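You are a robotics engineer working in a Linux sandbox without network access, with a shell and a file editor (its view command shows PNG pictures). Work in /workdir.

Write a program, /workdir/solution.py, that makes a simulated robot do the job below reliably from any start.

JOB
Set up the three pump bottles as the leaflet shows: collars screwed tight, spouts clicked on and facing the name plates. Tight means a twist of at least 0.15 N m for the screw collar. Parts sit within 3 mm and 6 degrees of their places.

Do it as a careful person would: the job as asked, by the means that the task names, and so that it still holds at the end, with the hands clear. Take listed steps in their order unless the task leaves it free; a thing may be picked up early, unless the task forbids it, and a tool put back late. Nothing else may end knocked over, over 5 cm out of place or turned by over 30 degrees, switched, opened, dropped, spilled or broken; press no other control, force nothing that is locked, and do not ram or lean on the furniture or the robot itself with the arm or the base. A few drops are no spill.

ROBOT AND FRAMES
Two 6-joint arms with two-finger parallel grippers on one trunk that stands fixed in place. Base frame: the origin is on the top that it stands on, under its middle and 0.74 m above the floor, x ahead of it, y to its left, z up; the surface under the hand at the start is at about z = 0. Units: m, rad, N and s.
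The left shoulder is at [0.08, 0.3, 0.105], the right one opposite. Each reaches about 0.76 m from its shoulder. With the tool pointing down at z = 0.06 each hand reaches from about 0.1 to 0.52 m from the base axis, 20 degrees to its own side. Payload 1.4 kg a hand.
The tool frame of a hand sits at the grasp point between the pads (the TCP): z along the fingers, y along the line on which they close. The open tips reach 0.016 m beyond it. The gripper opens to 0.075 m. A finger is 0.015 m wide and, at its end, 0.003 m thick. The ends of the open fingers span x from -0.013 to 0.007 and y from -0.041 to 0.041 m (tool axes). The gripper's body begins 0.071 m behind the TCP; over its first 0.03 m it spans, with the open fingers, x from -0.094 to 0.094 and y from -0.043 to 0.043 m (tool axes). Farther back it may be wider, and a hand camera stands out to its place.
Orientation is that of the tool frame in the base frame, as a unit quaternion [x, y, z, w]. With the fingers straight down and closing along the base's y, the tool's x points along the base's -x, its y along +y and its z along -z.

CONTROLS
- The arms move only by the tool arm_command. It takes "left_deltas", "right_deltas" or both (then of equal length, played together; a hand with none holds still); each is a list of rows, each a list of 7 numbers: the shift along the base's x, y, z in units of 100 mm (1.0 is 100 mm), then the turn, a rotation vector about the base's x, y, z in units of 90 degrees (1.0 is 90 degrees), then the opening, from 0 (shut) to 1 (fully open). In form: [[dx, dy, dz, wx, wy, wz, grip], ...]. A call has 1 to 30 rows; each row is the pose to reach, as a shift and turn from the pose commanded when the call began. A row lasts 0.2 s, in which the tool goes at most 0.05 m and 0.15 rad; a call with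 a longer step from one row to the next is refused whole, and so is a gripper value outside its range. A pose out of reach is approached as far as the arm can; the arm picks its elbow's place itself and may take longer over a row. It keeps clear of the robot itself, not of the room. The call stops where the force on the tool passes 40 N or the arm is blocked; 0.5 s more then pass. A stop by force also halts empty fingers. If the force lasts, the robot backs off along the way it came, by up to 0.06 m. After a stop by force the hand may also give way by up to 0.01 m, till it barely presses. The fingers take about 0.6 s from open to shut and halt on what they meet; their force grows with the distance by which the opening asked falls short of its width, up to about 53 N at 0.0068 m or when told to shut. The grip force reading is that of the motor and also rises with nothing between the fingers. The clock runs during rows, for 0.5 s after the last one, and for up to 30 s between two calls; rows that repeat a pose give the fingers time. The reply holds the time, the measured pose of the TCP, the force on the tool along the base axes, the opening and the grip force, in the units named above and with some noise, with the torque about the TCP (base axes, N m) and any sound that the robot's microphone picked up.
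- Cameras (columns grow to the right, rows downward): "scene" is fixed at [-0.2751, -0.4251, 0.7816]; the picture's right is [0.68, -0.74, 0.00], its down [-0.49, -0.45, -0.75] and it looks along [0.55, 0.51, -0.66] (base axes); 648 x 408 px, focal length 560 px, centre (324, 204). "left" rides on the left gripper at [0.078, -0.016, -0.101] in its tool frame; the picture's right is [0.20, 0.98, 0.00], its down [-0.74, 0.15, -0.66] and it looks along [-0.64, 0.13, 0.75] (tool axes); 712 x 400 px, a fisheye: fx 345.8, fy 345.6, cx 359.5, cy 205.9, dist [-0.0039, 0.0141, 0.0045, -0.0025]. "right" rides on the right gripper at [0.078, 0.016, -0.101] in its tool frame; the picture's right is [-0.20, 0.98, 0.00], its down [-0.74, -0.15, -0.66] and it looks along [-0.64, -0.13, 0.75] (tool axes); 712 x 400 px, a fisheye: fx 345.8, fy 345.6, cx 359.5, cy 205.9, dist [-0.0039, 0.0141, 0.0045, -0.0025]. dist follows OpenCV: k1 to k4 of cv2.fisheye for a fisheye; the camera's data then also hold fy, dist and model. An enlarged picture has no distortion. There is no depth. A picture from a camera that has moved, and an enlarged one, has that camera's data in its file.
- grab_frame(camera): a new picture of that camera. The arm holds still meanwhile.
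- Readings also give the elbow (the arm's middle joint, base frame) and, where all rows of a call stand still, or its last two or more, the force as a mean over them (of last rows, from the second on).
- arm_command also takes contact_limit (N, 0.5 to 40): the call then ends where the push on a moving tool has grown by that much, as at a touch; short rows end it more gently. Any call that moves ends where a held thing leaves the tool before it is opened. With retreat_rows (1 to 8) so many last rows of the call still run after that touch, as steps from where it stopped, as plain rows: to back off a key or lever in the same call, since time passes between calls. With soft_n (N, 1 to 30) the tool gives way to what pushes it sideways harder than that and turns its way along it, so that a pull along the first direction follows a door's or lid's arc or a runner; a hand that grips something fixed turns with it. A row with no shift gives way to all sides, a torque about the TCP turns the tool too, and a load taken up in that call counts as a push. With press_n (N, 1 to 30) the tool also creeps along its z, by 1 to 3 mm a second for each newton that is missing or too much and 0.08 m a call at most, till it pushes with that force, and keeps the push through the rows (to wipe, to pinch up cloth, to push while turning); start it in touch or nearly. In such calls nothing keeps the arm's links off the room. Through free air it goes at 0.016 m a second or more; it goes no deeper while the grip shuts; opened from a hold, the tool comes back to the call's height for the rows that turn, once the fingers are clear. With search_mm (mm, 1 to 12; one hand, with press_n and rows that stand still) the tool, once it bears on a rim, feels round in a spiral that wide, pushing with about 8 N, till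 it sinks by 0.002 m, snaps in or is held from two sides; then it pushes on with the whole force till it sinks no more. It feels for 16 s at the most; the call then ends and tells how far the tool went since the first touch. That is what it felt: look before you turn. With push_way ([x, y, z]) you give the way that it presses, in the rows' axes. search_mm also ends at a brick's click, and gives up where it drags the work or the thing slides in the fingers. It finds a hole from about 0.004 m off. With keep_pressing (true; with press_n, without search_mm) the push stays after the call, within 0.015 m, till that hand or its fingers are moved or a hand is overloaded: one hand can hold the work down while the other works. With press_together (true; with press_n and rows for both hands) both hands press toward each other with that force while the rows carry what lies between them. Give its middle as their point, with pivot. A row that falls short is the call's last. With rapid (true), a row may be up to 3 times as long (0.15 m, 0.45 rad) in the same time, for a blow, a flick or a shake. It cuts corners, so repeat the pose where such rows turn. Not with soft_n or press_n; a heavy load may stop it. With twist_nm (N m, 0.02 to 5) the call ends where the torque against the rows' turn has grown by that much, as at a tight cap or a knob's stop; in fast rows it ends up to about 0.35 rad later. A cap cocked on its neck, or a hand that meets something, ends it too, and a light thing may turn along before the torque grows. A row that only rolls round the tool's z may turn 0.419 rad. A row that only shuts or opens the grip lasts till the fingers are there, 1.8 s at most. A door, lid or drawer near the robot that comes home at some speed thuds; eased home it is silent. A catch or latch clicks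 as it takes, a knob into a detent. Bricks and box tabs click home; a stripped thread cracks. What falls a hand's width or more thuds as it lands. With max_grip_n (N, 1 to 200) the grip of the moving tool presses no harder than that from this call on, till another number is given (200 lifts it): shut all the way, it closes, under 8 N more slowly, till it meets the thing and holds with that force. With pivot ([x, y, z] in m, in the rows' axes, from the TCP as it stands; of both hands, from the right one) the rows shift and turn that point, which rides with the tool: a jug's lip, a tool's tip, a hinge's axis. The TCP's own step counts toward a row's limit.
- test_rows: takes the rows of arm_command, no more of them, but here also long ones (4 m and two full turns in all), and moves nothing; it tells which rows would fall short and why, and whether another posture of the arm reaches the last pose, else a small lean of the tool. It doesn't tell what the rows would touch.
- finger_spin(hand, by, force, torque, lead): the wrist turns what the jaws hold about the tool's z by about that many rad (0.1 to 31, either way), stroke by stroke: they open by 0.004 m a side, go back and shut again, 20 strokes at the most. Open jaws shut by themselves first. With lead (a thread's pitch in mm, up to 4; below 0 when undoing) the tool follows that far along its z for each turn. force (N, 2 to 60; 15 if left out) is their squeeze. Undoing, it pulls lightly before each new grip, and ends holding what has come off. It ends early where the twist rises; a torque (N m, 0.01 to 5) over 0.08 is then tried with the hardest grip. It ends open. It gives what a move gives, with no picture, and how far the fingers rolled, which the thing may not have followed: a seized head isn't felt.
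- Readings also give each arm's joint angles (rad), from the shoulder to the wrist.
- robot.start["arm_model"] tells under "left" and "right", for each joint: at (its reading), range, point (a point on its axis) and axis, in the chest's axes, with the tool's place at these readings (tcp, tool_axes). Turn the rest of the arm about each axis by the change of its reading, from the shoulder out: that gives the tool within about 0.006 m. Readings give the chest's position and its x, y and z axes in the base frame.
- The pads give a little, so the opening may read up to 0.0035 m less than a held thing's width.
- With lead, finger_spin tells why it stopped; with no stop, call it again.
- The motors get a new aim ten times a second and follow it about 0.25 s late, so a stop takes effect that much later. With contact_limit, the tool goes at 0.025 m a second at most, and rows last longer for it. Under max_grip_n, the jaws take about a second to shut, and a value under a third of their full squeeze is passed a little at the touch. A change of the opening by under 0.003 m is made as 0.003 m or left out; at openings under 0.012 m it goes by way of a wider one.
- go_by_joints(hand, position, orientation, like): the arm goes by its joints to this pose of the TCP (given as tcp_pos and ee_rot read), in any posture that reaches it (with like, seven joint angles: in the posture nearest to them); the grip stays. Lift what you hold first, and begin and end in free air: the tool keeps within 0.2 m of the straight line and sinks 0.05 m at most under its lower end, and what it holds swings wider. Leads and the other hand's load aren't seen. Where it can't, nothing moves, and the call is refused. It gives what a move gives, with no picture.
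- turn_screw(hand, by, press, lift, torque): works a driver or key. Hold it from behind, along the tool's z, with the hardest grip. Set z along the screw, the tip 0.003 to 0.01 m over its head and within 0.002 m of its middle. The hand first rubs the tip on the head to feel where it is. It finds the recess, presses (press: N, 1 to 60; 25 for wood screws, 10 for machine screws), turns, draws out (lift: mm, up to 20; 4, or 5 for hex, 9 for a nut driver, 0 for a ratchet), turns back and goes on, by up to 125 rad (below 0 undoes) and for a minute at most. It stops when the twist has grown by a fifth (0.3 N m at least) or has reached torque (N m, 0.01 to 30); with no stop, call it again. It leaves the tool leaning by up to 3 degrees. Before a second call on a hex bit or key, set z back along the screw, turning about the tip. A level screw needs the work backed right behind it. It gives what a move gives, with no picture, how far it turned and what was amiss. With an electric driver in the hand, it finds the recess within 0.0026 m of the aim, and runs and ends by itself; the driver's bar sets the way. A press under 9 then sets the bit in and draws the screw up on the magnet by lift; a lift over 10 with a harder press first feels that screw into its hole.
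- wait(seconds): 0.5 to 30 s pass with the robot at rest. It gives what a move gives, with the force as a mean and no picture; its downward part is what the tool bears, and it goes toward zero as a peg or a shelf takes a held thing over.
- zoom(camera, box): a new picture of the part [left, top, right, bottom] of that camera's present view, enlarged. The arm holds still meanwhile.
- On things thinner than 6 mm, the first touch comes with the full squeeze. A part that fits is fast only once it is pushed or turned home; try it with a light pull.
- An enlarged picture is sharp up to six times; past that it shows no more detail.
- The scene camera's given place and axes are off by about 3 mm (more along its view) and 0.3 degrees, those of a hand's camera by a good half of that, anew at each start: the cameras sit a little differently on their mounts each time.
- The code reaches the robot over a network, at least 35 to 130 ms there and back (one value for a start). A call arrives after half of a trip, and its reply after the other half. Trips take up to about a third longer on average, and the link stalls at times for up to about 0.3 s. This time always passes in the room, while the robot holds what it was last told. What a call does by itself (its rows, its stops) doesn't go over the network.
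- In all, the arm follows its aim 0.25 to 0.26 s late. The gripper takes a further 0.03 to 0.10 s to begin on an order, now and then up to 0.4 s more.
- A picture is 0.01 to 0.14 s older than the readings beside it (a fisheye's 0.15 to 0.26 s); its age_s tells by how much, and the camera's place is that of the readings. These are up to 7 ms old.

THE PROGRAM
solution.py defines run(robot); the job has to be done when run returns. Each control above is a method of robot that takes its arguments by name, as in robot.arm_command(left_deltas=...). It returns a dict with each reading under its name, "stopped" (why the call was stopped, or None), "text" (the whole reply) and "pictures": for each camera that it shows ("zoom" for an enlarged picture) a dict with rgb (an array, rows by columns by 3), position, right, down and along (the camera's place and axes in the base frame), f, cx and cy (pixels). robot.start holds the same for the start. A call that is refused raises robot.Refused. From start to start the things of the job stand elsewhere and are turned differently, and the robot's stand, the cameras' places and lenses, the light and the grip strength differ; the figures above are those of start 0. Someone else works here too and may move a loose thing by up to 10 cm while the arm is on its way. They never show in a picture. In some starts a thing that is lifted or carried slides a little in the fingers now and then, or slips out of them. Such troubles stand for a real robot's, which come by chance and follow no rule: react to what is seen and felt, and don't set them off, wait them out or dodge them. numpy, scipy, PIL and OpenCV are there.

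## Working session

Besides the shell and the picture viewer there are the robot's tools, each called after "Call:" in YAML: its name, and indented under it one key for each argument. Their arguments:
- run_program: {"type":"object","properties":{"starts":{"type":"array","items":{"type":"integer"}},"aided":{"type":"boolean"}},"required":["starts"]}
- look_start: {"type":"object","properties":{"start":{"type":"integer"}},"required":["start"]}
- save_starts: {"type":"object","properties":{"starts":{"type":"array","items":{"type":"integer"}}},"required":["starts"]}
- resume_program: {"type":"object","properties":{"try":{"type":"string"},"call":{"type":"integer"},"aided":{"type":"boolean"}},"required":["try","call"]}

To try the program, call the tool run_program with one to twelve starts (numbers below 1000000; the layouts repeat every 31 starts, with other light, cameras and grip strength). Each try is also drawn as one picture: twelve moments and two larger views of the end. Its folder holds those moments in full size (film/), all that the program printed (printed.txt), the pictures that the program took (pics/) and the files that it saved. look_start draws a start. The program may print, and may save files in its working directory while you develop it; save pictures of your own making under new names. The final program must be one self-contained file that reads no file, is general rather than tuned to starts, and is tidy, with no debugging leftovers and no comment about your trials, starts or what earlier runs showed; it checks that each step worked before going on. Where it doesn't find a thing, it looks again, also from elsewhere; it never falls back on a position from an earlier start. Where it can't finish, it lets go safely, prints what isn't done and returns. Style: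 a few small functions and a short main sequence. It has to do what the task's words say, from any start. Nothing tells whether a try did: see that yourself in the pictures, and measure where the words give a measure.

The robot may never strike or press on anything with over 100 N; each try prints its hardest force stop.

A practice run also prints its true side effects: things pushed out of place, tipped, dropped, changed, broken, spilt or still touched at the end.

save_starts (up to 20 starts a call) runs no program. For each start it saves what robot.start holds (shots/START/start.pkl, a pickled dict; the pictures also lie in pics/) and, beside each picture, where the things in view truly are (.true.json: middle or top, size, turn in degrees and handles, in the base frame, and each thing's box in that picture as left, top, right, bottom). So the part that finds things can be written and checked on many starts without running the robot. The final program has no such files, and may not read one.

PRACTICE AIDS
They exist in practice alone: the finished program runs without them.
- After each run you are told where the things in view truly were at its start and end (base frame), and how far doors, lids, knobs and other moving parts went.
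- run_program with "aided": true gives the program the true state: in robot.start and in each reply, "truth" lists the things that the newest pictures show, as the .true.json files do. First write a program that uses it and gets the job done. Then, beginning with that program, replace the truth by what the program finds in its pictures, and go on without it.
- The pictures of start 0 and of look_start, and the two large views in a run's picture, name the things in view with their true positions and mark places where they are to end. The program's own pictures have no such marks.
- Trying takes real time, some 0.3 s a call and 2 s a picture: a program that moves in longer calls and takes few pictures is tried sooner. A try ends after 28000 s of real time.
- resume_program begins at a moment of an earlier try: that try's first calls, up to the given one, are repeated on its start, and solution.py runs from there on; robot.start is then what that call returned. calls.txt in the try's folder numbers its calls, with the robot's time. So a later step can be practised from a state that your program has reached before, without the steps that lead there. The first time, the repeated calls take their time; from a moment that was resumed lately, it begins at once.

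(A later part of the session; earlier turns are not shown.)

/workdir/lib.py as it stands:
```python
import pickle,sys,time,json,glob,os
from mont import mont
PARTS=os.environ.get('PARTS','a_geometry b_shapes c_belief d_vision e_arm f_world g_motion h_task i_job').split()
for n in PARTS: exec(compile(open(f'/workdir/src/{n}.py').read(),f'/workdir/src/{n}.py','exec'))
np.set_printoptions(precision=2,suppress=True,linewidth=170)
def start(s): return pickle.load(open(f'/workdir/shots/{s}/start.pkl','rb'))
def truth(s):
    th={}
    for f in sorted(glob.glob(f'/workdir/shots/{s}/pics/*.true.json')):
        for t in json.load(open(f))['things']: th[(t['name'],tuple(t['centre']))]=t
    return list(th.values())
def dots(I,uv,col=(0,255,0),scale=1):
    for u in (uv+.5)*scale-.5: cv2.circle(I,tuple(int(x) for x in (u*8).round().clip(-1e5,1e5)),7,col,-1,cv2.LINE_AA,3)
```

```bash
cd /workdir && cat src/f_world.py src/g_motion.py
```

```text
# ---------------------------------------------------------------- what is where

TINTS = {'blue': (-.25, .27), 'cream': (.08, -.16), 'red': (.65, -.15)}
ON_TABLE, SURPRISE = doubt(8, .05, .05, 5), doubt(4, 4, .8, .8)
PUSHED, NUDGED, SLID = doubt(8, .5, .1, 8), doubt(1, 1, 4, 2), doubt(3, 12, 6, 4)


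class Trouble(Exception):
    """A step did not work, maybe since a thing is missing."""

    def __init__(self, text, missing=None):
        super().__init__(text)
        self.missing = missing


class World:
    def __init__(self, robot):
        self.robot, self.belief, self.rng = robot, Belief(), np.random.default_rng(0)
        self.arms = [Arm(self.belief, robot.start, name) for name in ('left', 'right')]
        self.scene = Frame(self.belief, None, camera_pose(robot.start['pictures']['scene']), doubt(3, 5, .3, .3))
        self.lenses = {name: Picture(data) for name, data in robot.start['pictures'].items()}
        self.tray, self.rack, self.leaflet = self.things = [
            Thing(self.belief, name, shape) for name, shape in (('tray', TRAY), ('rack', RACK), ('leaflet', LEAFLET))]
        self.bottles, self.pumps, self.collars, self.spouts, self.plates = self.kinds = [
            [Thing(self.belief, name, shape) for _ in POCKETS] for name, shape in
            (('bottle', BOTTLE), ('pump', PUMP), ('collar', COLLAR), ('spout', SPOUT), ('name plate', PLATE))]
        self.things += sum(self.kinds, [])
        self.body, self.home = POLE + [(at(*arm.points[0, :2]) @ place, size) for arm in self.arms for place, size in FOOT], None
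        for pump, hole, plate, slot in zip(self.pumps, RACK_HOLES, self.plates, RACK_SLOTS):
            pump.put(self.rack, hole, doubt(.7, .3, .5, 0))
            plate.put(self.rack, slot, doubt(.6, .3, .3, 1))

    def ask(self, control, **arguments):
        try:
            return getattr(self.robot, control)(**arguments)
        except self.robot.Refused as refusal:
            raise Trouble(f'{control} was refused: {refusal}')

    def known(self):
        return [thing for thing in self.things if thing.known()]

    def lost(self):
        return [thing for thing in self.things if thing.rest is None]

    def lose(self, thing):
        """Forget where the thing is.  It will be sought together with all that it bears."""
        load = [(other.seen_from(thing)(), other.shape) for other in self.known() if other.base() is thing]
        thing.sought = thing.shape.fallen or thing.shape
        if len(load) > 1:
            thing.sought = Shape([turned(T, shape.edges) for T, shape in load],
                                 [(T @ place, size) for T, shape in load for place, size in shape.solids],
                                 thing.shape.middle / MM, heading(thing.pose()) / DEG + np.arange(-40, 41, 4))
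        thing.rest = thing.parent = None

    def solids(self, *without):
        solids = self.body + [solid for thing in self.known() if thing not in without for solid in thing.solids()]
        return solids + [(self.home @ place, size) for place, size in NEIGHBOURS if self.home is not None]

    def region(self):
        """Low and high corner of the table's part where the things of the job may be."""
        return np.array([[.05, -.55], [.55, .45]]) if self.home is None else TABLE + self.home[:2, 3]

    def shoot(self, arm=None, point=None, radius=.05):
        """A picture from an arm's camera or the scene's, enlarged around a point if one is given."""
        name, camera = (arm.name, arm.camera) if arm else ('scene', self.scene)
        lens = self.lenses[name]
        if point is None:
            data = self.ask('grab_frame', camera=name)['pictures'][name]
        else:
            spot = apply(inv(camera.pose()), point[None])
            half = np.clip(radius * lens.f / norm(spot), 60 if arm else 34, 195) * np.array([1 if arm else 1.588, 1])
            centre = lens.project(spot)[0].clip(half, lens.size - half)
            data = self.ask('zoom', camera=name, box=np.r_[centre - half, centre + half].tolist())['pictures']['zoom']
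        picture = Picture(data)
        aim = inv((arm.read_pose if arm else np.eye(4)) @ camera.rest) @ camera_pose(data)
        picture.arm, picture.pose = arm, lambda X=None: camera.pose(X) @ aim
        self.block_view(picture)
        table = apply(inv(picture.pose()), lattice(self.region(), .015))
        table = table[picture.sees(table)]
        if point is None and len(table) > 300:
            lens.white = np.median(picture.tints(table), 0)
        picture.white = lens.white
        return picture

    def block_view(self, picture, thing=None):
        balls = np.vstack([arm.balls(arm.q, arm.width) for arm in self.arms if thing not in arm.fingers])
        picture.block(inv(picture.pose()), self.solids(thing), balls)

    def measure(self, picture, thing, slack=None):
        """Fit the thing and take that in if it agrees.  True, False, or None where too little of it shows.

        With slack, it may lie that much farther off if it agrees clearly better there; a held thing hardly rises."""
        if not picture.inside(apply(thing.seen_from(picture)(), thing.shape.edges[::7, :3])).any():
            return None
        T, J = self.belief.linear(thing.seen_from(picture))
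        self.block_view(picture, thing)
        visible, S = partial(picture.visible, thing.shape), J @ self.belief.P @ J.T
        fit = picture.fit(visible, T, S)
        if slack is not None and fit and fit.agreement < .87:
            slack = slack * (thing.shape.seen if fit.agreement > .62 else 1)
            wide = picture.fit(visible, T, S + J[:, thing.block] * slack ** 2 @ J[:, thing.block].T)
            self.note(picture, thing, T, J, None, fit); self.note(picture, thing, T, J, slack, wide)
            if (wide and wide.agreement > max(.6, min(fit.agreement + .25, fit.agreement / 2 + .52)) and wide.shown > .7 * fit.shown
                    and (thing.parent not in self.arms or wide.twist[2] < .008)):
                thing.loosen(slack)
                fit = wide
        self.note(picture, thing, T, J, None, fit)
        if fit is None or fit.agreement < .5:
            return False if fit and fit.shown > .4 else None
        self.belief.fuse(J, fit.H, fit.b)
        if fit.shown > .4 and np.any(picture.white) and thing.shape in (BOTTLE, PLATE):
            thing.tints.append(np.median(picture.tints(apply(thing.seen_from(picture)(), thing.shape.balls[:, :3])), 0))
        return True

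    def align(self, picture):
        """Find a hand camera's pose from all things at once, which is safer than from any one."""
        arm, edges = picture.arm, []
        for thing in self.known():
            if thing not in (arm.held, self.leaflet):
                self.block_view(picture, thing)
                seen, _ = picture.visible(thing.shape, thing.seen_from(picture)(), 100)
                edges.append(turned(thing.seen_from(self.tray)(), seen))
        edges = np.vstack(edges)
        T, J = self.belief.linear(self.tray.seen_from(picture))
        S, slack = J @ self.belief.P @ J.T, J[:, arm.wobble] * SURPRISE
        fit = picture.fit(lambda T: (edges[picture.inside(apply(T, edges[:, :3]))], 1), T, S + slack @ slack.T)
        self.note(picture, self.tray, T, J, None, fit)
        if fit and fit.agreement > .55:
            if fit.twist @ np.linalg.solve(np.eye(6) + fit.H @ S, fit.H @ fit.twist) > 30:
                self.belief.fade(arm.wobble, 1, SURPRISE)
            self.belief.fuse(J, fit.H, fit.b)

    def note(self, *a):
        pass

    def look(self, arm=None, point=None, radius=.07, slacks={}):
        """Refine everything from a new picture, which keeps for each thing whether it was there."""
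        picture = self.shoot(arm, point, radius)
        if arm and point is None and self.tray.known():
            self.align(picture)
        things = (arm.fingers if arm else []) + [thing for thing in self.known() if thing is not self.leaflet]
        slacks = ({self.tray: PUSHED, self.rack: PUSHED} if point is None else {arm and arm.held: SLID}) | slacks
        picture.found = {thing: self.measure(picture, thing, slacks.get(thing)) for thing in things}
        return picture

    def candidates(self, picture, shape, region):
        """Free places where the picture shows the shape, as (merit, pose), best first."""
        self.block_view(picture)
        view, ranked, solids = inv(picture.pose()), [], self.solids(None if shape.upright else self.tray)
        for T in picture.scan(shape, view, region):
            J = self.belief.linear(lambda X: inv(picture.pose(X)) @ T)[1] * (self.home is None)
            fit = picture.fit(partial(picture.visible, shape), view @ T, J @ self.belief.P @ J.T + shape.loose)
            if fit and fit.shown > .4 and (shape is LEAFLET or gaps(placed(T, shape.balls), solids).min() > -.008):
                twist_found = fit.twist * ([1, 1, 0, 0, 0, 1] if shape.upright else 1)
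                ranked.append((fit.agreement * min(1, fit.shown + .3), T @ moved(twist_found)))
        return sorted(ranked, key=lambda candidate: -candidate[0])

    def identify(self, arm, point):
        """Take an enlarged picture of the place and see which of the lost parts is there."""
        picture, best = self.shoot(arm, point, .06), (.7, None, None)
        for thing in {thing.shape: thing for thing in self.lost() if isinstance(thing.shape, Part)}.values():
            for agreement, T in self.candidates(picture, thing.shape, point[:2] + [[-.02], [.02]])[:1]:
                best = (agreement, T, thing) if agreement > best[0] else best
        if best[2]:
            best[2].tints = []
            best[2].put(None, best[1], ON_TABLE)
            self.measure(picture, best[2])

    def discover(self, picture):
        """Search the picture for all that is lost, the big things first."""
        for thing, needed in (self.tray, .76), (self.rack, .8), (self.leaflet, .62):
            if not thing.known() and (thing is self.tray or self.tray.known()):
                region = self.home[:2, 3] + [[.12, -.15], [.26, .15]] if thing is self.leaflet else self.region()
                for merit, T in self.candidates(picture, thing.sought, region)[:1]:
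                    if merit > (needed if thing.sought is thing.shape else .6):
                        thing.put(None, T, ON_TABLE)
                        self.measure(picture, thing)
                        self.home = T if self.home is None else self.home
        for shape in BOTTLE, COLLAR, SPOUT:
            def wanted():
                return all(isinstance(thing.shape, Part) for thing in self.lost()) and shape in [thing.shape for thing in self.lost()]
            for merit, T in self.candidates(picture, shape, self.region()) if wanted() else []:
                if merit > .45 and wanted() and gaps(placed(T, shape.balls), self.solids()).min() > -.008:
                    self.identify(picture.arm, apply(T, shape.middle[None])[0])

    def traces(self, picture, thing, region):
        """Candidates for a fallen thing, by its colour if it has one."""
        return self.candidates(picture.around(np.median(thing.tints, 0)) if thing.tints else picture, thing.sought, region)

    @staticmethod
    def reconcile(shots, shape, T):
        """Fit a guess to each of the pictures in turn, twice.  Returns how well it then agrees, and the pose."""
        S, merits = shape.loose, []
        for picture, view in shots * 2:
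            fit = picture.fit(partial(picture.visible, shape), view @ T, S)
            merits.append(fit.agreement * min(1, fit.shown + .5) if fit else 0)
            if fit:
                T, S = T @ moved(fit.twist), inv(inv(S) + fit.H) + np.diag(doubt(1.2, 1.2, .3, .3) ** 2)
        return np.mean(merits[len(shots):]), T

    def covered(self, picture, points):
        """Where a small part would have shown whole in the picture."""
        self.block_view(picture)
        view = inv(picture.pose())
        near = norm(apply(view, points), axis=1) < 2 * picture.pose()[2, 3]
        return near & np.all([picture.sees(apply(view, points + .012 * side)) for side in FACES[:16:4]], 0)

    @staticmethod
    def by_colour(things):
        """The three things in the order of the pockets."""
        return min(itertools.permutations(things), key=lambda order: sum(
            norm(np.median(thing.tints, 0) - TINTS[colour]) ** 2 for colour, thing in zip(POCKETS, order) if thing.tints))


# ---------------------------------------------------------------- moving without touching

PARKED, SWUNG_OUT = np.array([[-1, -.3, 1.7, 1.2, np.pi / 2, 0], [-1.4, .5, .8, 1.2, np.pi / 2, 0]])
BACK, BERTH = .045, .013


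class Mover(World):
    snapped = False

    def take_in(self, reply):
        self.reply = reply
        self.snapped |= 'snap' in reply['text']
        for arm in self.arms:
            arm.read(reply)

    def jump(self, arm):
        """Go to the parking place by the joints, which also makes the commanded pose known."""
        T = arm.fk(PARKED)
        orientation = Rotation.from_matrix(T[:3, :3]).as_quat().tolist()
        self.take_in(self.ask('go_by_joints', hand=arm.name, position=T[:3, 3].tolist(), orientation=orientation))
        arm.command, arm.adrift = PARKED, False

    def unfold(self):
        """Both hands rise out of their start, open and park."""
        rows = np.c_[np.linspace(.125, 1, 8)[:, None] ** [1, 1, 1, 1, 2, 1] * [0, 0, 1.3, 0, -.4, 0], np.ones(8)].tolist()
        self.take_in(self.ask('arm_command', left_deltas=rows, right_deltas=rows))
        for arm in self.arms:
            self.jump(arm)

    def send(self, arm, commands, **options):
        """Play joint commands, one to a row."""
        for part in np.array_split(commands, (len(commands) + 29) // 30):
            start, T = arm.fk(arm.command), arm.fk(part)
            turns = twist(T @ inv(start))[:, 3:] / (90 * DEG)
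            rows = np.c_[(T - start)[:, :3, 3] * 10, turns, np.full(len(part), arm.opening / OPEN)].tolist()
            self.take_in(self.ask('arm_command', **{arm.name + '_deltas': rows}, **options))
            arm.command = part[-1]
            if self.reply['stopped'] or 'out of reach' in self.reply['text']:
                arm.command, arm.adrift = arm.q, True
            if self.reply['stopped']:
                raise Trouble(self.reply['stopped'])
            if "the robot's body" in self.reply['text']:
                arm.refused = np.vstack([arm.refused, part[-1]])
                if norm((T[-1] - arm.read_pose)[:3, 3]) > .012:
                    raise Trouble('too near to the robot itself')

    def drive(self, arm, path, speed=.85, push=0, **options):
        """Make the readings follow a closely spaced path.

        Pictures are older than their readings, so the last rows let the arm come to rest."""
        strides, commands = arm.strides(path), path + arm.lags(path) + arm.give(path, push)
        count = int(strides.sum() / speed) + 3
        pace = np.cumsum(np.minimum(np.arange(count) + 1, count - np.arange(count)).clip(0, 3))
        commands = np.vstack([arm.command, resampled(commands, strides, pace / pace[-1]).clip(*arm.range.T)])
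        for _ in range(4):
            long = np.flatnonzero(arm.strides(commands) > .98)
            commands = np.insert(commands, long + 1, (commands[long] + commands[long + 1]) / 2, 0)
        self.send(arm, np.vstack([commands[1:]] + [commands[-1]] * 3), **options)

    def glide(self, arm, *poses, speed=.4, **options):
        """Bring the tool truly along straight lines through the poses, the first of which is near."""
        tools = line(poses)
        path = arm.joints_for(tools)
        if arm.margin(path).min() < 0:
            raise Trouble('out of reach')
        path = arm.joints_for(tools, arm.lags(np.vstack([np.linspace(arm.q, path[0], 8), path]))[8:])
        self.drive(arm, np.vstack([np.linspace(arm.q, path[0], 8), path]), speed, **options)

    def lift(self, arm, height=BACK):
        """Raise the tool straight up, by that much or as far as the arm can."""
        tools = raised(arm.pose(), np.linspace(0, height, 21))
        reachable = np.cumprod(arm.margin(arm.joints_for(tools)) > .5 * DEG).sum()
        if reachable > 1:
            self.glide(arm, tools[0], tools[reachable - 1], speed=.3)

    def nudge(self, arm, step, rows=3):
        """Turn some joints a little, and leave the others stuck where they are."""
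        way, rest, friction = np.sign(step), arm.q + arm.give(arm.q), arm.friction(arm.q)
        lag = arm.command - rest
        lag = np.where(step, way * (way * lag).clip(friction, 1.5 * friction), lag * [1, 1, .4, .4, .4, .4])
        goal = (rest + step + lag).clip(*arm.range.T)
        self.send(arm, arm.command + np.linspace(0, 1 + 2 / rows, rows + 3)[1:, None].clip(0, 1) * (goal - arm.command))

    def settle(self, arm, goal, tip, tolerance, hover=0):
        """Bring a frame that rides with the tool to an upright goal, or that high over it on the shoulder's arc.

        Each joint that moves stops a little at random, so as few as will do are nudged.  True if none was."""
        for nudges in range(6):
            tools = arm.true_links(arm.q + 1e-5 * np.eye(7, 6, -1), arm.command - arm.q)[-1]
            errors = twist(inv(goal) @ tools @ tip)
            arc = (errors[2] - errors[0]) / (errors[2, 2] - errors[0, 2]) * [1, 1, 0, 1, 1, 1]
            errors = (errors - errors[:, 2:3] * arc - [0, 0, hover, 0, 0, 0]) / tolerance
            J = (errors[1:] - errors[0]).T / 1e-5 * np.array(list(itertools.product([0, 1], repeat=6)))[:, None]
            steps = -np.linalg.pinv(J) @ errors[0] * J.any(1)
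            left = ((errors[0] + (J @ steps[..., None])[..., 0]) ** 2).sum(1) + ((J * SCATTER) ** 2).sum((1, 2))
            left += 2 * J.any((1, 2)) + (steps ** 2).sum(1) / (2 * DEG) ** 2
            best = np.where(arm.margin(arm.q + steps) > 0, left, np.inf).argmin()
            if best == 0:
                break
            self.nudge(arm, steps[best])
        return nudges == 0

    def sink(self, arm, depth):
        """Lower the tool with the shoulder alone, which keeps it on a known arc."""
        self.nudge(arm, -depth / arm.jacobian(arm.q)[2, 1] * np.eye(6)[1], 6)

    def relax(self, arm):
        """Stop pressing on anything."""
        command = arm.q + arm.lags(arm.q[None])[0] + arm.give(arm.q)
        if norm(command - arm.command) > .5 * DEG:
            self.send(arm, np.linspace(arm.command, command, 5)[1:])

    def press(self, arm, push):
        """Push down with that force."""
        goal = arm.q + arm.give(arm.q, push)
        self.send(arm, arm.command + np.linspace(0, 1.5, 7)[1:, None].clip(0, 1) * (goal - arm.command))

    def grip(self, arm, opening, force=60):
        self.relax(arm)
        arm.opening = opening
        self.send(arm, arm.command[None], max_grip_n=force)

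    def obstacles(self, arm, *without):
        limbs = self.arms[arm is self.arms[0]].balls(PARKED, OPEN)[:40]
        return self.solids(arm.held, *without) + [(pose(ball[:3]), ball[[3, 3, 3, 3]]) for ball in limbs]

    def crowding(self, arm, q, width, solids, room, load=()):
        """For each posture, how far things intrude on the room wanted around the arm, and the least gap.

        Also how far the hand is outside the berth that the robot keeps from its own body."""
        balls = arm.balls(q, width, load)
        own, moving, hand = balls[..., None, :7:2, :], balls[..., 5:, :], balls[..., 17:, :]
        gap = np.minimum(gaps(moving, solids), moving[..., 2] - moving[..., 3])
        to_own = (norm(hand[..., None, :3] - own[..., :3], axis=-1) - own[..., 3]).min(-1) - hand[..., 3]
        gap[..., 12:] = np.minimum(gap[..., 12:], to_own)
        size = moving[..., 3].clip(0, .02)
        return ((np.maximum(1 - gap / (room + size), 0) ** 2).sum(-1), (gap - .2 * size).min(-1),
                np.minimum(to_own, gaps(hand, self.body)).min(-1) - BERTH)

    def park(self, arm):
        if arm.adrift:
            self.drive(arm, self.route(arm, PARKED + [.1, .1, 0, 0, 0, 0]))
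            self.jump(arm)
        elif norm(arm.q - PARKED) > .2:
            self.drive(arm, self.route(arm, PARKED))

    def travel(self, arm, goal):
        """Go to a posture, with the other arm parked."""
        self.park(self.arms[arm is self.arms[0]])
        if arm.adrift:
            self.park(arm)
        self.drive(arm, self.route(arm, goal))

    def route(self, arm, goal):
        """The best of many paths to a posture."""
        load = [placed(arm.held.seen_from(arm)(), arm.held.shape.balls)] if arm.held else []
        solids, best = self.obstacles(arm), (np.inf, 0, None)
        lifts = np.array(list(itertools.product([0, .12, .3, .55], repeat=2)))[..., None] * [0, -1, 0, 0, 0, 0]
        for spread in 0, .15, .3, .3, .5, .5:
            vias = (np.array([arm.q, goal]) + lifts + self.rng.normal(0, spread, lifts.shape)).clip(*(arm.range + [.03, -.03]).T)
            routes = [np.array([arm.q, *pair, goal]) for pair in vias]
            lengths = np.array([norm(np.diff(route, axis=0) * [1.5, 1.5, 1.5, 1, 1, .7], axis=1) for route in routes])
            paths = np.array([resampled(*both, np.linspace(0, 1, 91)) for both in zip(routes, lengths)])
            crowd, gap, berth = self.crowding(arm, paths[:, 2::3], max(arm.width, arm.opening), solids, .018, load)
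            costs = (lengths.sum(1) * (1 + 2 * crowd.mean(1)) + 1000 * np.maximum(.003 - gap.min(1), 0)
                     + 1000 * np.maximum(.01 - berth, 0).mean(1))
            best = min(best, *zip(costs, gap.min(1), paths), key=lambda route: route[0])
            if best[1] > .003:
                break
        if best[1] < min(gap[:, 0].max(), 0) - .004:
            raise Trouble('no clear way')
        return best[2]

    def view(self, arms, points, used=()):
        """Send one of the arms to where its camera sees the points best, away from used views.  Returns that arm."""
        options = []
        for arm in arms:
            low = .22 if self.home is not None and self.lost()[:1] in ([self.tray], [self.rack]) else .16
            reach, swing, height, roll, tilt = self.rng.uniform([.1, -2, low, -1.5, -.3], [.5, 2, .3, 1.5, .7], (3000, 5)).T
            q = arm.ik(at(*arm.points[0, :2], yaw=swing) @ at(reach, 0, height) @ pointing(roll, tilt))
            q, lens = q[arm.margin(q) > .1], self.lenses[arm.name]
            views = inv(arm.true_links(q, 0)[-1] @ arm.camera.rest)
            spots = apply(views, thinned(points, 200))
            worth = np.minimum(1, .35 / norm(spots, axis=-1)) ** 2 * (abs(lens.project(spots) - [356, 160]) < [290, 130]).all(-1)
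            for view in used:
                worth *= np.minimum(1, norm((views @ inv(view))[:, None, :3, 3], axis=-1) / .2) ** 2
            ranked = np.argsort(-worth.sum(1))[:120]
            ranked = ranked[self.crowding(arm, q[ranked], OPEN, self.obstacles(arm), .02)[1] > .04]
            for k in ranked[:30]:
                lens.block(views[k], self.solids(), arm.balls(q[k], OPEN))
                options.append(((worth[k] * lens.sees(spots[k])).sum(), arm, q[k]))
        _, arm, q = max(options, key=lambda option: option[0])
        self.travel(arm, q)
        return arm

    def ease(self, arm, thing, tools, rise, least=0):
        """The cost of gripping or releasing the thing at each tool pose; infinite where the arm can't."""
        q = arm.joints_for(raised(tools[..., None, :, :], np.array([0, .2, .5, 1]) * max(rise, BACK)))
        margin, costs = arm.margin(q).min(-1), np.full(tools.shape[:-2], np.inf)
        good = (margin > 3 * DEG) & (abs(q[..., :1, :] - arm.refused).max(-1) > .1).all(-1)
        if good.any():
            solids, sight = self.obstacles(arm, thing), np.linspace(.3, 1, 8)[:, None] * np.r_[arm.camera.rest[:3, 3], 0]
            crowd, gap, berth = self.crowding(arm, q[good], thing.shape.gape, solids, .006)
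            tilt, reach = np.arccos(-tools[good, 2, 2].clip(-1, 1)), norm(tools[good, :2, 3] - arm.points[0, :2], axis=-1)
            costs[good] = np.where(gap.min(-1) > least, .3 * crowd.sum(-1) + 2 * tilt ** 2 + 4 * reach ** 2
                                   + 2 * np.maximum(1 - margin[good] / .25, 0) ** 2
                                   + 3 * np.maximum(1 - berth.min(-1) / .01, 0) ** 2
                                   + 4 * (gaps(placed(tools[good], sight), solids).min(-1) < .005), np.inf)
        return costs
```

```bash
cd /workdir && cat src/h_task.py
```

```text
# ---------------------------------------------------------------- handling parts

class Seat(collections.namedtuple('Seat', 'parent rest clear gates')):
    """Where a part belongs on its parent, and the height over that at which it is well clear.

    Each gate is the height of a rim that it has to pass, how deep it then sinks, and its play there."""

    def pose(self, height=0):
        return raised(self.parent.pose() @ self.rest if self.parent else self.rest, height)

    def height(self, thing):
        return (thing.pose() - self.pose())[2, 3]


TRIES = (0, 0), (0, 0), (1, 0), (-1, 0), (0, 1), (0, -1), (2, 0), (-2, 0), (1, 1), (-1, -1), (1, -1), (-1, 1)
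PITCH, SCREWED, THREAD = .003 / (2 * np.pi), .0928, 4 * np.pi


class Worker(Mover):
    origin = target = None

    def survey(self):
        """Find everything, and let each arm learn its errors from views of the tray."""
        self.search(self.things[:3])
        for arm, thing in itertools.product(self.arms, (self.tray, self.rack)):
            self.look(self.view([arm], thing.halo()))
        self.search(self.things)

    def search(self, wanted):
        """Look from ever new places until none of these things is lost."""
        unseen = []
        for _ in range(14):
            if all(thing.known() for thing in wanted):
                return
            if len(unseen) < 8:
                unseen = lattice(self.region(), .015, .01)
                unseen = unseen[gaps(np.c_[unseen, unseen[:, 2]], self.solids()) > .005]
                picture = self.look()
            else:
                picture = self.look(self.view(self.arms, unseen))
            self.discover(picture)
            unseen = unseen[~self.covered(picture, unseen)]
            for thing in [thing for thing in self.lost() if not thing.sought.upright][:1]:
                for merit, T in self.traces(picture, thing, self.region())[:1]:
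                    if merit > .55:
                        self.examine(thing, apply(T, thing.shape.middle[None])[0])
        raise Trouble(f'found no {self.lost()[0].name}')

    def examine(self, thing, point):
        """Find out if and how a fallen thing lies near the point, which takes views from three sides."""
        shots, guesses = [], []
        for k in range(3):
            arm = self.view(self.arms, point + .04 * FACES, [view for _, view in shots])
            self.look(arm)
            picture = self.shoot(arm, point, .1)
            shots.append((picture, inv(picture.pose())))
            guesses += [(k, T) for _, T in self.traces(picture, thing, point[:2] + [[-.06], [.06]])[:6]]
        results = [self.reconcile(shots[k:] + shots[:k], thing.sought, T) for k, T in guesses]
        merit, T = max(results + [(0, None)], key=lambda result: result[0])
        if merit > .7:
            thing.put(None, T, doubt(2, 2, 2, 2))
            self.measure(picture, thing)

    def turn_costs(self, arm, seat):
        """The cost of putting the held thing on the seat, for each way that it may be turned there."""
        thing = arm.held
        return self.ease(arm, thing, seat.pose() @ thing.shape.turns @ inv(thing.seen_from(arm)()), seat.clear, -.003)

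    def plan(self, thing, seat, start=None):
        """The least cost of taking the thing to the seat, from its place or another, with the arm and the grasp."""
        shape = thing.shape
        if start is None and thing.parent in self.arms:
            return self.turn_costs(thing.parent, seat).min(), thing.parent, None
        ends = ((thing if start is None else start).pose() @ shape.lean, shape.rise), (seat.pose(), seat.clear)
        grasps = shape.grasps[:len(TILTS)] if is_upright(ends[0][0]) else shape.grasps
        here, there = (np.array([self.ease(arm, thing, T @ grasps, rise) for arm in self.arms]) for T, rise in ends)
        total = here + (there.min(-1, keepdims=True) if shape.symmetric else there)
        total += .5 * np.array([norm(arm.q - PARKED) < .2 for arm in self.arms])[:, None, None]
        k, *grasp = np.unravel_index(total.argmin(), total.shape)
        return total.min(), self.arms[k], grasps[tuple(grasp)]

    def spare_seats(self, thing):
        """Some free places for the thing: a plate or pump stands in the rack, the rest on the table.

        What has fallen over may also be laid down."""
        shape, spots = thing.shape, lattice(self.home[:2, 3] + [[-.2, -.25], [.12, .25]], .02, .02)
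        spots = self.rng.permutation(spots[gaps(np.c_[spots, np.full(len(spots), .07)], self.solids(thing)) > 0])
        places = [at(x, y, 0, self.rng.uniform(0, 2 * np.pi)) for x, y, _ in spots[:80]]
        seats = [Seat(None, place, .02, []) for place in places]
        if shape in (PLATE, PUMP):
            seats = ([Seat(self.rack, slot, .025, [(.01, .006, .001)]) for slot in RACK_SLOTS] if shape is PLATE else
                     [Seat(self.rack, hole, .103, [(.088, .007, .004)]) for hole in RACK_HOLES])
            taken = [other.pose() for other in self.known() if other.parent is self.rack and other is not thing]
            seats = [seat for seat in seats if all(norm((T - seat.pose())[:2, 3]) > .03 for T in taken)]
        if not is_upright(thing.pose()):
            seats += [Seat(None, place @ shape.tipped(0, 90 * DEG), .02, []) for place in places]
        return seats

    def stopover(self, thing, seat):
        """A place where the thing can be taken up anew, in a way that suits the seat, or else stands."""
        def cost(spare):
            there = self.plan(thing, spare)[0]
            return there if np.isinf(there) else there + min(self.plan(thing, seat, spare)[0], 60 - 20 * is_upright(spare.rest))
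        return min(self.spare_seats(thing), key=cost)

    def spot(self, arm, thing, slack=None):
        """Measure the thing with the arm's camera, or the scene's.  False if its place shows without it."""
        verdicts, slack = [], slack if slack is not None else NUDGED if thing.parent else PUSHED
        for point in None, thing.middle():
            verdicts.append(self.look(arm, point, slacks={thing: slack}).found[thing])
            if verdicts[-1]:
                return True
        return False not in verdicts

    def inspect(self, arm, thing, slack=None):
        if not self.spot(arm, thing, slack):
            raise Trouble(f'the {thing.name} is not where it was', thing)

    def approach(self, arm, thing, grasp):
        """Bring the open fingers around the thing."""
        arm.opening = thing.shape.gape
        self.travel(arm, arm.joints_for(raised(thing.pose() @ grasp, BACK)))
        self.inspect(arm, thing)
        self.look(arm, thing.middle())
        self.glide(arm, arm.pose(), raised(thing.pose() @ grasp, .7 * BACK), thing.pose() @ grasp, speed=.25)

    def clasp(self, arm, thing, grasp, force):
        """Centre the fingers on the thing and shut them."""
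        shape = thing.shape
        for _ in range(3):
            self.inspect(arm, thing)
            goal = pose((thing.pose() @ shape.centre)[:3, 3])
            if self.settle(arm, goal, inv(thing.pose() @ grasp) @ goal, doubt(.8, .7, 1, 5 if shape.round else 1.5)):
                break
        self.grip(arm, 0, force)
        if abs(arm.width - shape.width + .001) > .004:
            raise Trouble(f'no hold on the {thing.name}')

    def hold(self, arm, thing, grasp):
        """From now on the thing rides with the hand, which has centred and squared it."""
        shape, arm.held = thing.shape, thing
        thing.attach(arm, doubt(1, .5, 1, 2))
        self.belief.fade(thing.block, shape.seen, doubt(tilt=.1))
        square = shape.centre @ at(yaw=np.arctan2(-grasp[0, 1], grasp[1, 1]))
        self.belief.pin(lambda X: inv(square) @ grasp @ thing.seen_from(arm)(X) @ square,
                        np.array([1, .3 * MM, 1, (2.5 if shape is PLATE else .4) * DEG, 1, .5 * DEG if shape is BOTTLE else 1]))

    def pick(self, arm, thing, grasp):
        self.approach(arm, thing, thing.shape.lean @ grasp)
        self.clasp(arm, thing, thing.shape.lean @ grasp, thing.shape.force)
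        self.hold(arm, thing, grasp)
        self.lift(arm, thing.shape.rise)

    def check_hold(self, arm, jolt=1):
        """Measure how the held thing sits in the fingers, where its foot may have shifted by some mm."""
        thing = arm.held
        thing.loosen(jolt * thing.shape.seen * doubt(.3, .3, min(2, .06 / thing.shape.centre[2, 3]), .5))
        if self.look(arm, thing.middle()).found[thing] is False or arm.width < thing.shape.width - .005:
            raise Trouble(f'the {thing.name} has slipped')

    def aim(self, arm, seat, height):
        """The tool pose that holds the thing at that height over its seat."""
        return seat.pose(height) @ inv(arm.held.seen_from(arm)())

    def carry(self, arm, seat):
        """Take the held thing over its seat, turned as suits the arm best.  Returns the seat so turned."""
        thing = arm.held
        self.check_hold(arm)
        costs = self.turn_costs(arm, seat)
        if np.isinf(costs.min()):
            raise Trouble('out of reach')
        seat = seat._replace(rest=seat.rest @ thing.shape.turns[costs.argmin()])
        self.travel(arm, arm.joints_for(self.aim(arm, seat, seat.clear)))
        found = self.look(arm).found
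        if seat.parent and not found[seat.parent.base()]:
            self.inspect(None, seat.parent.base())
        self.check_hold(arm)
        return seat

    def line_up(self, arm, seat, rim, tolerance, offset):
        """Hold the thing just over the rim.  The offset is along the tool's tilt and across it."""
        self.glide(arm, arm.pose(), self.aim(arm, seat, rim + .006), speed=.2)
        shift = pose(apply(at(yaw=heading(arm.pose())), np.array([[*offset, 0]]))[0])
        self.look(None, seat.pose(rim)[:3, 3], .06)
        for _ in range(3):
            self.check_hold(arm, .15)
            if self.settle(arm, shift @ seat.pose(rim), arm.held.seen_from(arm)(), tolerance, .004):
                break

    def enter(self, arm, seat, rim, depth, play):
        """Let the held thing sink that deep past the rim, trying all around if it is blocked."""
        tolerance = doubt(play / MM / 3, 1.5, 1, 5 if arm.held.shape.round else 1)
        for offset in np.array(TRIES) * play:
            self.line_up(arm, seat, rim, tolerance, offset)
            for _ in range(2):
                if seat.height(arm.held) > rim - .7 * depth:
                    self.sink(arm, seat.height(arm.held) - rim + depth)
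            self.check_hold(arm)
            if seat.height(arm.held) < rim - depth / 2:
                return
            arm.held.loosen(doubt(tilt=.7))
            self.belief.fade(arm.wobble, 1, 2 * WOBBLE)
        raise Trouble(f'the {arm.held.name} does not go in')

    def lower(self, arm, seat):
        """Let the held thing down on its seat."""
        for push in 0, 0, 2, 5, 8:
            height = seat.height(arm.held)
            if height < .002:
                return
            self.glide(arm, arm.pose(), self.aim(arm, seat, max(height - .04, 0)), speed=.2, push=push)
            self.check_hold(arm)
        if seat.height(arm.held) > .007:
            raise Trouble(f'the {arm.held.name} does not go down')

    def click(self, arm):
        for push in range(10, 40, 5):
            if not self.snapped:
                self.press(arm, push)
        if not self.snapped:
            raise Trouble('the spout does not click on')

    def leave(self, thing, seat):
        thing.put(seat.parent, seat.rest, doubt(1, .7, .5, 2))

    def release(self, arm, seat):
        thing, arm.held = arm.held, None
        self.grip(arm, thing.shape.gape - .003)
        self.leave(thing, seat)
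        self.lift(arm)
        self.inspect(arm, thing, SLID)
        if seat.height(thing) > .0025 and is_upright(seat.rest):
            raise Trouble(f'the {thing.name} does not sit right')

    def move(self, thing, seat):
        """Take the thing to the seat."""
        if thing.parent not in self.arms:
            cost, arm, grasp = self.plan(thing, seat)
            if np.isinf(cost):
                raise Trouble(f'the {thing.name} is out of reach')
            self.origin = Seat(thing.parent, thing.rest, 0, [])
            self.pick(arm, thing, grasp)
        arm, self.target, self.snapped = thing.parent, seat, False
        seat = self.carry(arm, seat)
        for gate in seat.gates:
            self.enter(arm, seat, *gate)
        if thing.shape is SPOUT and seat.parent:
            self.click(arm)
        else:
            self.lower(arm, seat)
        self.release(arm, seat)

    def longest_stroke(self, collar):
        """The arm that can turn the collar farthest in one go, its first grasp and the angle."""
        circles = COLLAR.centre @ pointing(np.arange(270, -270, -10) * DEG, TILTS[4:9, None]) @ at(z=-.007)
        strokes = [(arm, run[2:-1]) for arm in self.arms for circle in circles
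                   for run in np.split(circle, np.flatnonzero(np.isinf(self.ease(arm, collar, collar.pose() @ circle, 0))))]
        arm, grasps = max(strokes, key=lambda stroke: len(stroke[1]))
        if len(grasps) < 5:
            raise Trouble('the collar is out of reach')
        return arm, grasps[0], min(len(grasps) - 1, 17) * 10 * DEG

    def wind(self, arm, collar, span):
        """Turn the gripped collar clockwise by up to that angle.  Returns the angle, and whether it got tight.

        The last of the thread goes in small steps, after each of which the twist is read.  The joints' friction
        shows in it, so it has to pass the twist wanted by far, or by less for several steps."""
        axis, start = collar.pose(), arm.pose()
        free, angle, excess = (collar.rest[2, 3] - SCREWED) / PITCH - 20 * DEG, 0, 0
        for _ in range(16):
            goal = min(span, max(angle + 5 * DEG, free))
            angles = np.linspace(angle, goal, 2 + int((goal - angle) / .2))
            tools = axis @ at(z=-PITCH * angles, yaw=-angles) @ inv(axis) @ start
            try:
                self.glide(arm, *tools, speed=.9, push=4, twist_nm=.2 if len(angles) > 2 else 1)
            except Trouble as stop:
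                if 'torque grew' not in str(stop):
                    raise
                free = 0
            angle = -heading(arm.pose() @ inv(start))
            excess = max(0, excess + self.reply[arm.name + '_ft_torque'][2] - .25)
            if excess > .12 or goal == span:
                break
        return angle, excess > .12

    def stroke(self, arm, collar, grasp, span):
        """Grip the collar, turn it, let go and swing back.  True once it is tight."""
        self.clasp(arm, collar, grasp, 60)
        angle, tight = self.wind(arm, collar, span)
        self.grip(arm, COLLAR.gape)
        collar.rest = raised(collar.rest, -PITCH * angle)
        collar.loosen(doubt(0, .4))
        collar.parent.loosen(doubt(.5, 0, 0, 1.5))
        self.tray.loosen(doubt(.5, 0, 0, .3))
        self.glide(arm, arm.pose(), *collar.pose() @ at(yaw=np.linspace(-angle, 0, 2 + int(abs(angle) / .2))) @ grasp, speed=.9)
        return tight

    def screw(self, collar, bottle):
        """Turn the collar until it is tight and seen to be down."""
        if collar.parent is not bottle:
            collar.put(bottle, at(z=SCREWED + PITCH * THREAD), doubt(.2, .5, .3))
        arm, grasp, span = self.longest_stroke(collar)
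        self.approach(arm, collar, grasp)
        for _ in range(int(THREAD / span) + 4):
            if self.stroke(arm, collar, grasp, span):
                self.inspect(arm, collar)
                if collar.seen_from(bottle)()[2, 3] < SCREWED + .0015:
                    return self.lift(arm)
        raise Trouble('the collar does not get tight')
```

```bash
cd /workdir && cat src/i_job.py; cat brief.sh show.sh
```

```text
# ---------------------------------------------------------------- the job

class Job(Worker):
    def __init__(self, robot):
        super().__init__(robot)
        self.seated, self.tight, self.redone = {}, [], collections.Counter()

    def seat(self, shape, colour):
        y = POCKETS[colour] * MM
        if shape is BOTTLE:
            return Seat(self.tray, at(.014, y, .008), .041, [(.0257, .008, .002)])
        if shape is PLATE:
            return Seat(self.tray, at(-.037, y, .022), .027, [(.0117, .006, .001)])
        if shape is PUMP:
            return Seat(self.seated[BOTTLE, colour], at(z=.016), .103, [(.088, .007, .004)])
        pump = self.seated[PUMP, colour]
        if shape is COLLAR:
            return Seat(pump, at(z=.083), .056, [(.026, .008, .003), (.007, .006, .001)])
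        return Seat(pump, at(z=.114, yaw=heading(self.tray.seen_from(pump)()) + np.pi), .025, [(.01, .008, .001)])

    def open_pairs(self, things):
        """Each of the things that isn't seated, with the colour of each free seat that it may take."""
        shape = things[0].shape
        pairs = zip(self.by_colour(things), POCKETS) if shape in (BOTTLE, PLATE) else itertools.product(things, POCKETS)
        return [(thing, colour) for thing, colour in pairs
                if thing not in self.seated.values() and (shape, colour) not in self.seated]

    def install(self, things):
        """Seat the one of the things that is easiest to seat, and return the colour of its seat."""
        self.search(self.things)
        shape = things[0].shape

        def cost(pair):
            return self.plan(pair[0], self.seat(shape, pair[1]))[0]
        pairs = self.open_pairs(things)
        astray = [(thing, colour) for thing, colour in pairs if thing.parent not in (None, self.rack) or thing.sought is not shape]
        thing, colour = min(astray or pairs, key=cost)
        for _ in range(3):
            if np.isinf(cost((thing, colour))):
                self.move(thing, self.stopover(thing, self.seat(shape, colour)))
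        self.move(thing, self.seat(shape, colour))
        if shape is PLATE and self.lean(thing, self.seat(shape, colour)) > (1.6 + .3 * self.redone[colour]) * MM:
            self.redone[colour] += 1
            raise Trouble('the name plate leans')
        self.seated[shape, colour] = thing
        return colour

    def lean(self, plate, seat):
        """How far the plate's top is off its slot's middle.  The right arm may hide it from the scene camera."""
        plate.put(self.tray, seat.rest, np.array([1.5 * MM, .7 * MM, .2 * MM, .2 * DEG, 4 * DEG, DEG]))
        for posture in SWUNG_OUT, PARKED:
            self.travel(self.arms[1], posture)
            self.look(None, plate.middle(), .06)
        plate.put(self.tray, plate.seen_from(self.tray)(), doubt(.5, .3, .3, 1))
        return abs((inv(seat.rest) @ plate.rest @ at(z=.032))[0, 3])

    def recover(self, missing):
        """Get the hands into free air, and find out about what went missing."""
        for arm in self.arms:
            thing = arm.held
            if thing and arm.width > thing.shape.width - .005:
                self.relax(arm)
                self.lift(arm, thing.shape.rise)
            elif norm(arm.q - PARKED) > .2:
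                if thing:
                    arm.held = None
                    self.lose(thing)
                self.grip(arm, min(max(arm.opening, arm.width + .012), OPEN))
                self.lift(arm)
                if thing:
                    return self.retrace(thing)
        if missing and missing.known():
            self.verify(missing)

    def retrace(self, thing):
        """See if a dropped thing fell back to where it came from, or onto the seat that it was bound for."""
        for seat in filter(None, (self.origin, self.target)):
            thing.put(seat.parent, seat.rest, LOOSE)
            if self.look(self.view(self.arms, thing.halo()), thing.middle()).found[thing]:
                return
        self.lose(thing)

    def verify(self, thing):
        """Look for a missing thing from a good place.  What isn't there, it or what bears it, is lost."""
        arm = self.view([arm for arm in self.arms if arm.held] or self.arms, thing.halo())
        for suspect in thing.base(), thing:
            if not self.spot(arm, suspect):
                return self.lose(suspect)

    def insist(self, step, *arguments):
        """Do the step, and begin it anew after a trouble."""
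        last = None
        for arm in self.arms:
            arm.refused = arm.refused[:0]
        for _ in range(8):
            try:
                if last:
                    self.recover(last.missing)
                return step(*arguments)
            except Trouble as trouble:
                print('Trouble:', trouble)
                last = trouble
        raise last

    def tighten(self, colour):
        self.search(self.things)
        self.screw(self.seated[COLLAR, colour], self.seated[BOTTLE, colour])
        self.tight.append(colour)

    def assemble(self, things):
        for _ in POCKETS:
            colour = self.insist(self.install, things)
            if things is self.collars:
                self.insist(self.tighten, colour)

    def withdraw(self):
        """Set down what is still held, and park."""
        for arm in self.arms:
            if arm.held:
                self.move(arm.held, min(self.spare_seats(arm.held), key=lambda seat: self.plan(arm.held, seat)[0]))
        for arm in self.arms:
            self.park(arm)

    def let_go(self):
        """The last resort: lower what is held till it touches, and open the hand."""
        for arm in self.arms:
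            if arm.held:
                with contextlib.suppress(Trouble):
                    self.glide(arm, arm.pose(), raised(arm.pose(), -arm.held.pose()[2, 3]), speed=.2, contact_limit=20)
                with contextlib.suppress(Trouble):
                    self.grip(arm, arm.held.shape.gape)
                    self.lift(arm)

    def report(self):
        undone = [f'{things[0].name} ({colour})' for things in self.kinds for colour in POCKETS
                  if (things[0].shape, colour) not in self.seated]
        undone += [f'tightening ({colour})' for colour in POCKETS if colour not in self.tight]
        print('Not done: ' + ', '.join(undone) if undone else 'The three pump bottles are set up.')


def run(robot):
    job = Job(robot)
    try:
        job.discover(job.shoot())
        job.unfold()
        job.insist(job.survey)
        for things in job.kinds:
            job.assemble(things)
    except Trouble as trouble:
        print('Giving up:', trouble)
    try:
        job.insist(job.withdraw)
    except Trouble:
        job.let_go()
    job.report()
#!/bin/bash
./show.sh $1 ${2:-0} 900 | grep -v 'ODD pump spout\|stops so far\|clasp\|STEP\|lowered\|press\|stopped in\|FINAL\|heard: snap' | sed 's/ est \[.*//; s/ cpu [0-9]*$//; s/\. / /g; s/\.\]/]/g; s/^ *\([0-9]*\) [0-9.]* /\1 /; s/TRUE //; s/\[ /[/g' | cut -c1-150
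#!/bin/bash
# show.sh run [from] [count]
grep -v '   look\|identify\|CHECKPOINT\|^$' /workdir/runs/$1/printed.txt | sed 's/  */ /g; s/; the commanded pose is now the measured one//' | cut -c1-190 | awk -v a=${2:-0} '$1+0>=a{p=1} p' | head -${3:-150}
```

```bash
cd /workdir && ls runs | tail -20; for r in runs/040*; do echo == $r; grep -A4 'EXAMINE pump' $r/printed.txt | grep -c merit; done; ./brief.sh 040_start5 | grep -n 'pump\|merit\|Trouble' | grep -v ODD | head -70
```

```text
035_start11
035_start12
035_start13
035_start14
035_start15
035_start16
035_start17
035_start19
035_start6
035_start7
036_start7
037_start7
038_start0
039_start14
040_start1
040_start11
040_start14
040_start18
040_start3
040_start5
== runs/040_start1
29
== runs/040_start11
21
== runs/040_start14
43
== runs/040_start18
67
== runs/040_start3
23
== runs/040_start5
4
7:Trouble: the held thing left the tool
13: merit 0.74 centre [517 -92 56] tilt 44 heading -1
14: merit 0.72 centre [516 -93 53] tilt 44 heading -2
15: merit 0.61 centre [519 -93 51] tilt 45 heading -1
16: merit 0.57 centre [507 -94 43] tilt 135 heading 179
24:Trouble: the held thing left the tool
32:161 PICK pump [348 157 11] left tilt 36
34:173 DROPPED pump row 3 [369 59 228]
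35:Trouble: the held thing left the tool
38:180 RETRACED pump False
40:181 EXAMINE pump [211 -16 124]
41: merit 0.31 centre [328 22 56] tilt 65 heading 147
42: merit 0.29 centre [329 39 47] tilt 55 heading 172
43: merit 0.28 centre [331 23 53] tilt 68 heading 145
44: merit 0.26 centre [166 43 72] tilt 48 heading -118
45:193 EXAMINE pump [464 -550 19]
46: merit 0.22 centre [468 -567 80] tilt 44 heading -172
47: merit 0.18 centre [481 -569 48] tilt 42 heading -171
48: merit 0.17 centre [501 -568 76] tilt 52 heading -172
49: merit 0.16 centre [459 -512 91] tilt 11 heading -80
50:205 EXAMINE pump [350 -272 67]
51: merit 0.22 centre [402 -346 22] tilt 67 heading 128
52: merit 0.22 centre [360 -242 62] tilt 44 heading 179
53: merit 0.21 centre [402 -345 22] tilt 66 heading 128
54: merit 0.21 centre [363 -302 49] tilt 61 heading 117
55:218 EXAMINE pump [385 9 16]
56: merit 0.79 centre [376 25 17] tilt 99 heading -56
57: merit 0.77 centre [376 26 17] tilt 99 heading -56
58: merit 0.77 centre [377 25 17] tilt 99 heading -56
59: merit 0.76 centre [376 26 17] tilt 99 heading -56
62:229 PICK pump [344 79 25] right tilt 105
63:Trouble: the pump is not where it was
67:240 PICK pump [342 78 26] right tilt 105
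68:Trouble: no hold on the pump
71:Trouble: the pump is out of reach
75:Trouble: the pump is out of reach
79:Trouble: the pump is out of reach
83:Trouble: the pump is out of reach
87:Trouble: the pump is out of reach
88:Giving up: the pump is out of reach
89:Not done: pump (blue), pump (cream), pump (red), collar (blue), collar (cream), collar (red), spout (blue), spout (cream), spout (red), name plate (bl
```

```bash
cd /workdir && cat x23.py; cat t_fall.py; ls fall | head -30
```

```text
# deliberate drops, to practise the recovery
class Dropper(Dev):
    armed = None; dropped = []
    def carry(s, arm, seat):
        k = sum(t.shape is arm.held.shape for t in s.dropped)
        n = sum(key[0] is arm.held.shape for key in s.seated)
        if arm.held not in s.dropped and seat.parent and seat.parent is not s.rack and (arm.held.shape is PUMP or n > 0): s.armed = arm.held
        return super().carry(arm, seat)
    def send(s, arm, commands, **o):
        if s.armed and arm.held is s.armed and len(commands) > 6:
            s.dropped.append(s.armed); s.armed = None; commands = commands[:30]
            r = np.random.default_rng(s.robot.n); k = r.integers(1, len(commands) - 4); commands = commands[:k + 3]
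            start, T = arm.fk(arm.command), arm.fk(commands)
            g = np.where(np.arange(len(T)) >= k, min((arm.width + .012) / OPEN, 1), 0)
            rows = np.c_[(T - start)[:, :3, 3] * 10, twist(T @ inv(start))[:, 3:] / (90 * DEG), g].tolist()
            s.take_in(s.ask('arm_command', **{arm.name + '_deltas': rows})); arm.command = commands[-1]
            s.say('DROPPED', arm.held.name, 'row', k, (T[k, :3, 3] / MM).round())
            s.glide(arm, arm.pose(), arm.pose()) if 0 else None
            arm.opening, arm.width = arm.width, 0
            raise Trouble('the held thing left the tool')
        super().send(arm, commands, **o)
    def relax(s, arm):
        if arm.width == 0: arm.width = arm.opening
        super().relax(arm)
    def assemble(s, things):
        if things in (s.bottles, s.pumps): super().assemble(things)
Job = Dropper
_job = run
def run(robot):
    try: _job(Spy(robot))
    except Exception:
        traceback.print_exc(file=sys.stdout); pickle.dump(Spy.log, open('log.pkl', 'wb'))
    print('-' + ' ' * 3000 + '-')
from lib import *
run=sys.argv[1]; D=pickle.load(open(f'/workdir/fall/{run}.pkl','rb'))
S=BOTTLE.fallen((0,20,45,70,90,110,130),(0,30,60)); print(len(S.rests))
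ck,col={'035_start0':(36,0),'035_start14':(81,1),'035_start7':(22,2)}[run]
st=pickle.load(open(f'runs/{run}/ck_{ck}.pkl','rb')); tint=min([np.median(t[2],0) for t in st['things'][3:6]],key=lambda t:norm(t-list(TINTS.values())[col]))
for d in D[:int(sys.argv[2])]:
    p=Picture(d['data']); p.solids,p.balls=d['psolids'],d['pballs']; p.white=d['white']; p=p.around(tint); view=inv(d['pose']); c=np.array(d['truth']['centre'])
    pts=apply(view,c+np.random.default_rng(0).uniform(-.025,.025,(100,3))); vis=p.sees(pts).mean()
    
    t0=time.time(); Ts=p.scan(S,view,d['region']); t1=time.time(); out=[]
    for k,T in enumerate(Ts):
        fit=p.fit(partial(p.visible,S),view@T,S.loose)
        if not fit: continue
        T2=T@moved(fit.twist); e=norm(apply(T2,np.array([[0,0,.052]]))[0]-c)/MM; e0=norm(apply(T,np.array([[0,0,.052]]))[0]-c)/MM
        g=gaps(placed(T2,S.balls),d['solids']).min()/MM
        if g>-8 and fit.agreement>.4: out.append((fit.agreement*min(1,fit.shown+.3),f"#{k} e{e0:.0f}>{e:.0f} t{np.arccos(T2[2,2])/DEG:.0f} a{fit.agreement*100:.0f} s{fit.shown*100:.0f}"))
    print(d['n'],f'vis {vis:.1f} d {norm(c-d["pose"][:3,3]):.2f} {t1-t0:.0f}s {time.time()-t1:.0f}s',' | '.join(o for _,o in sorted(out)[::-1][:3]),flush=True)
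035_start0.pkl
035_start14.pkl
035_start7.pkl
```

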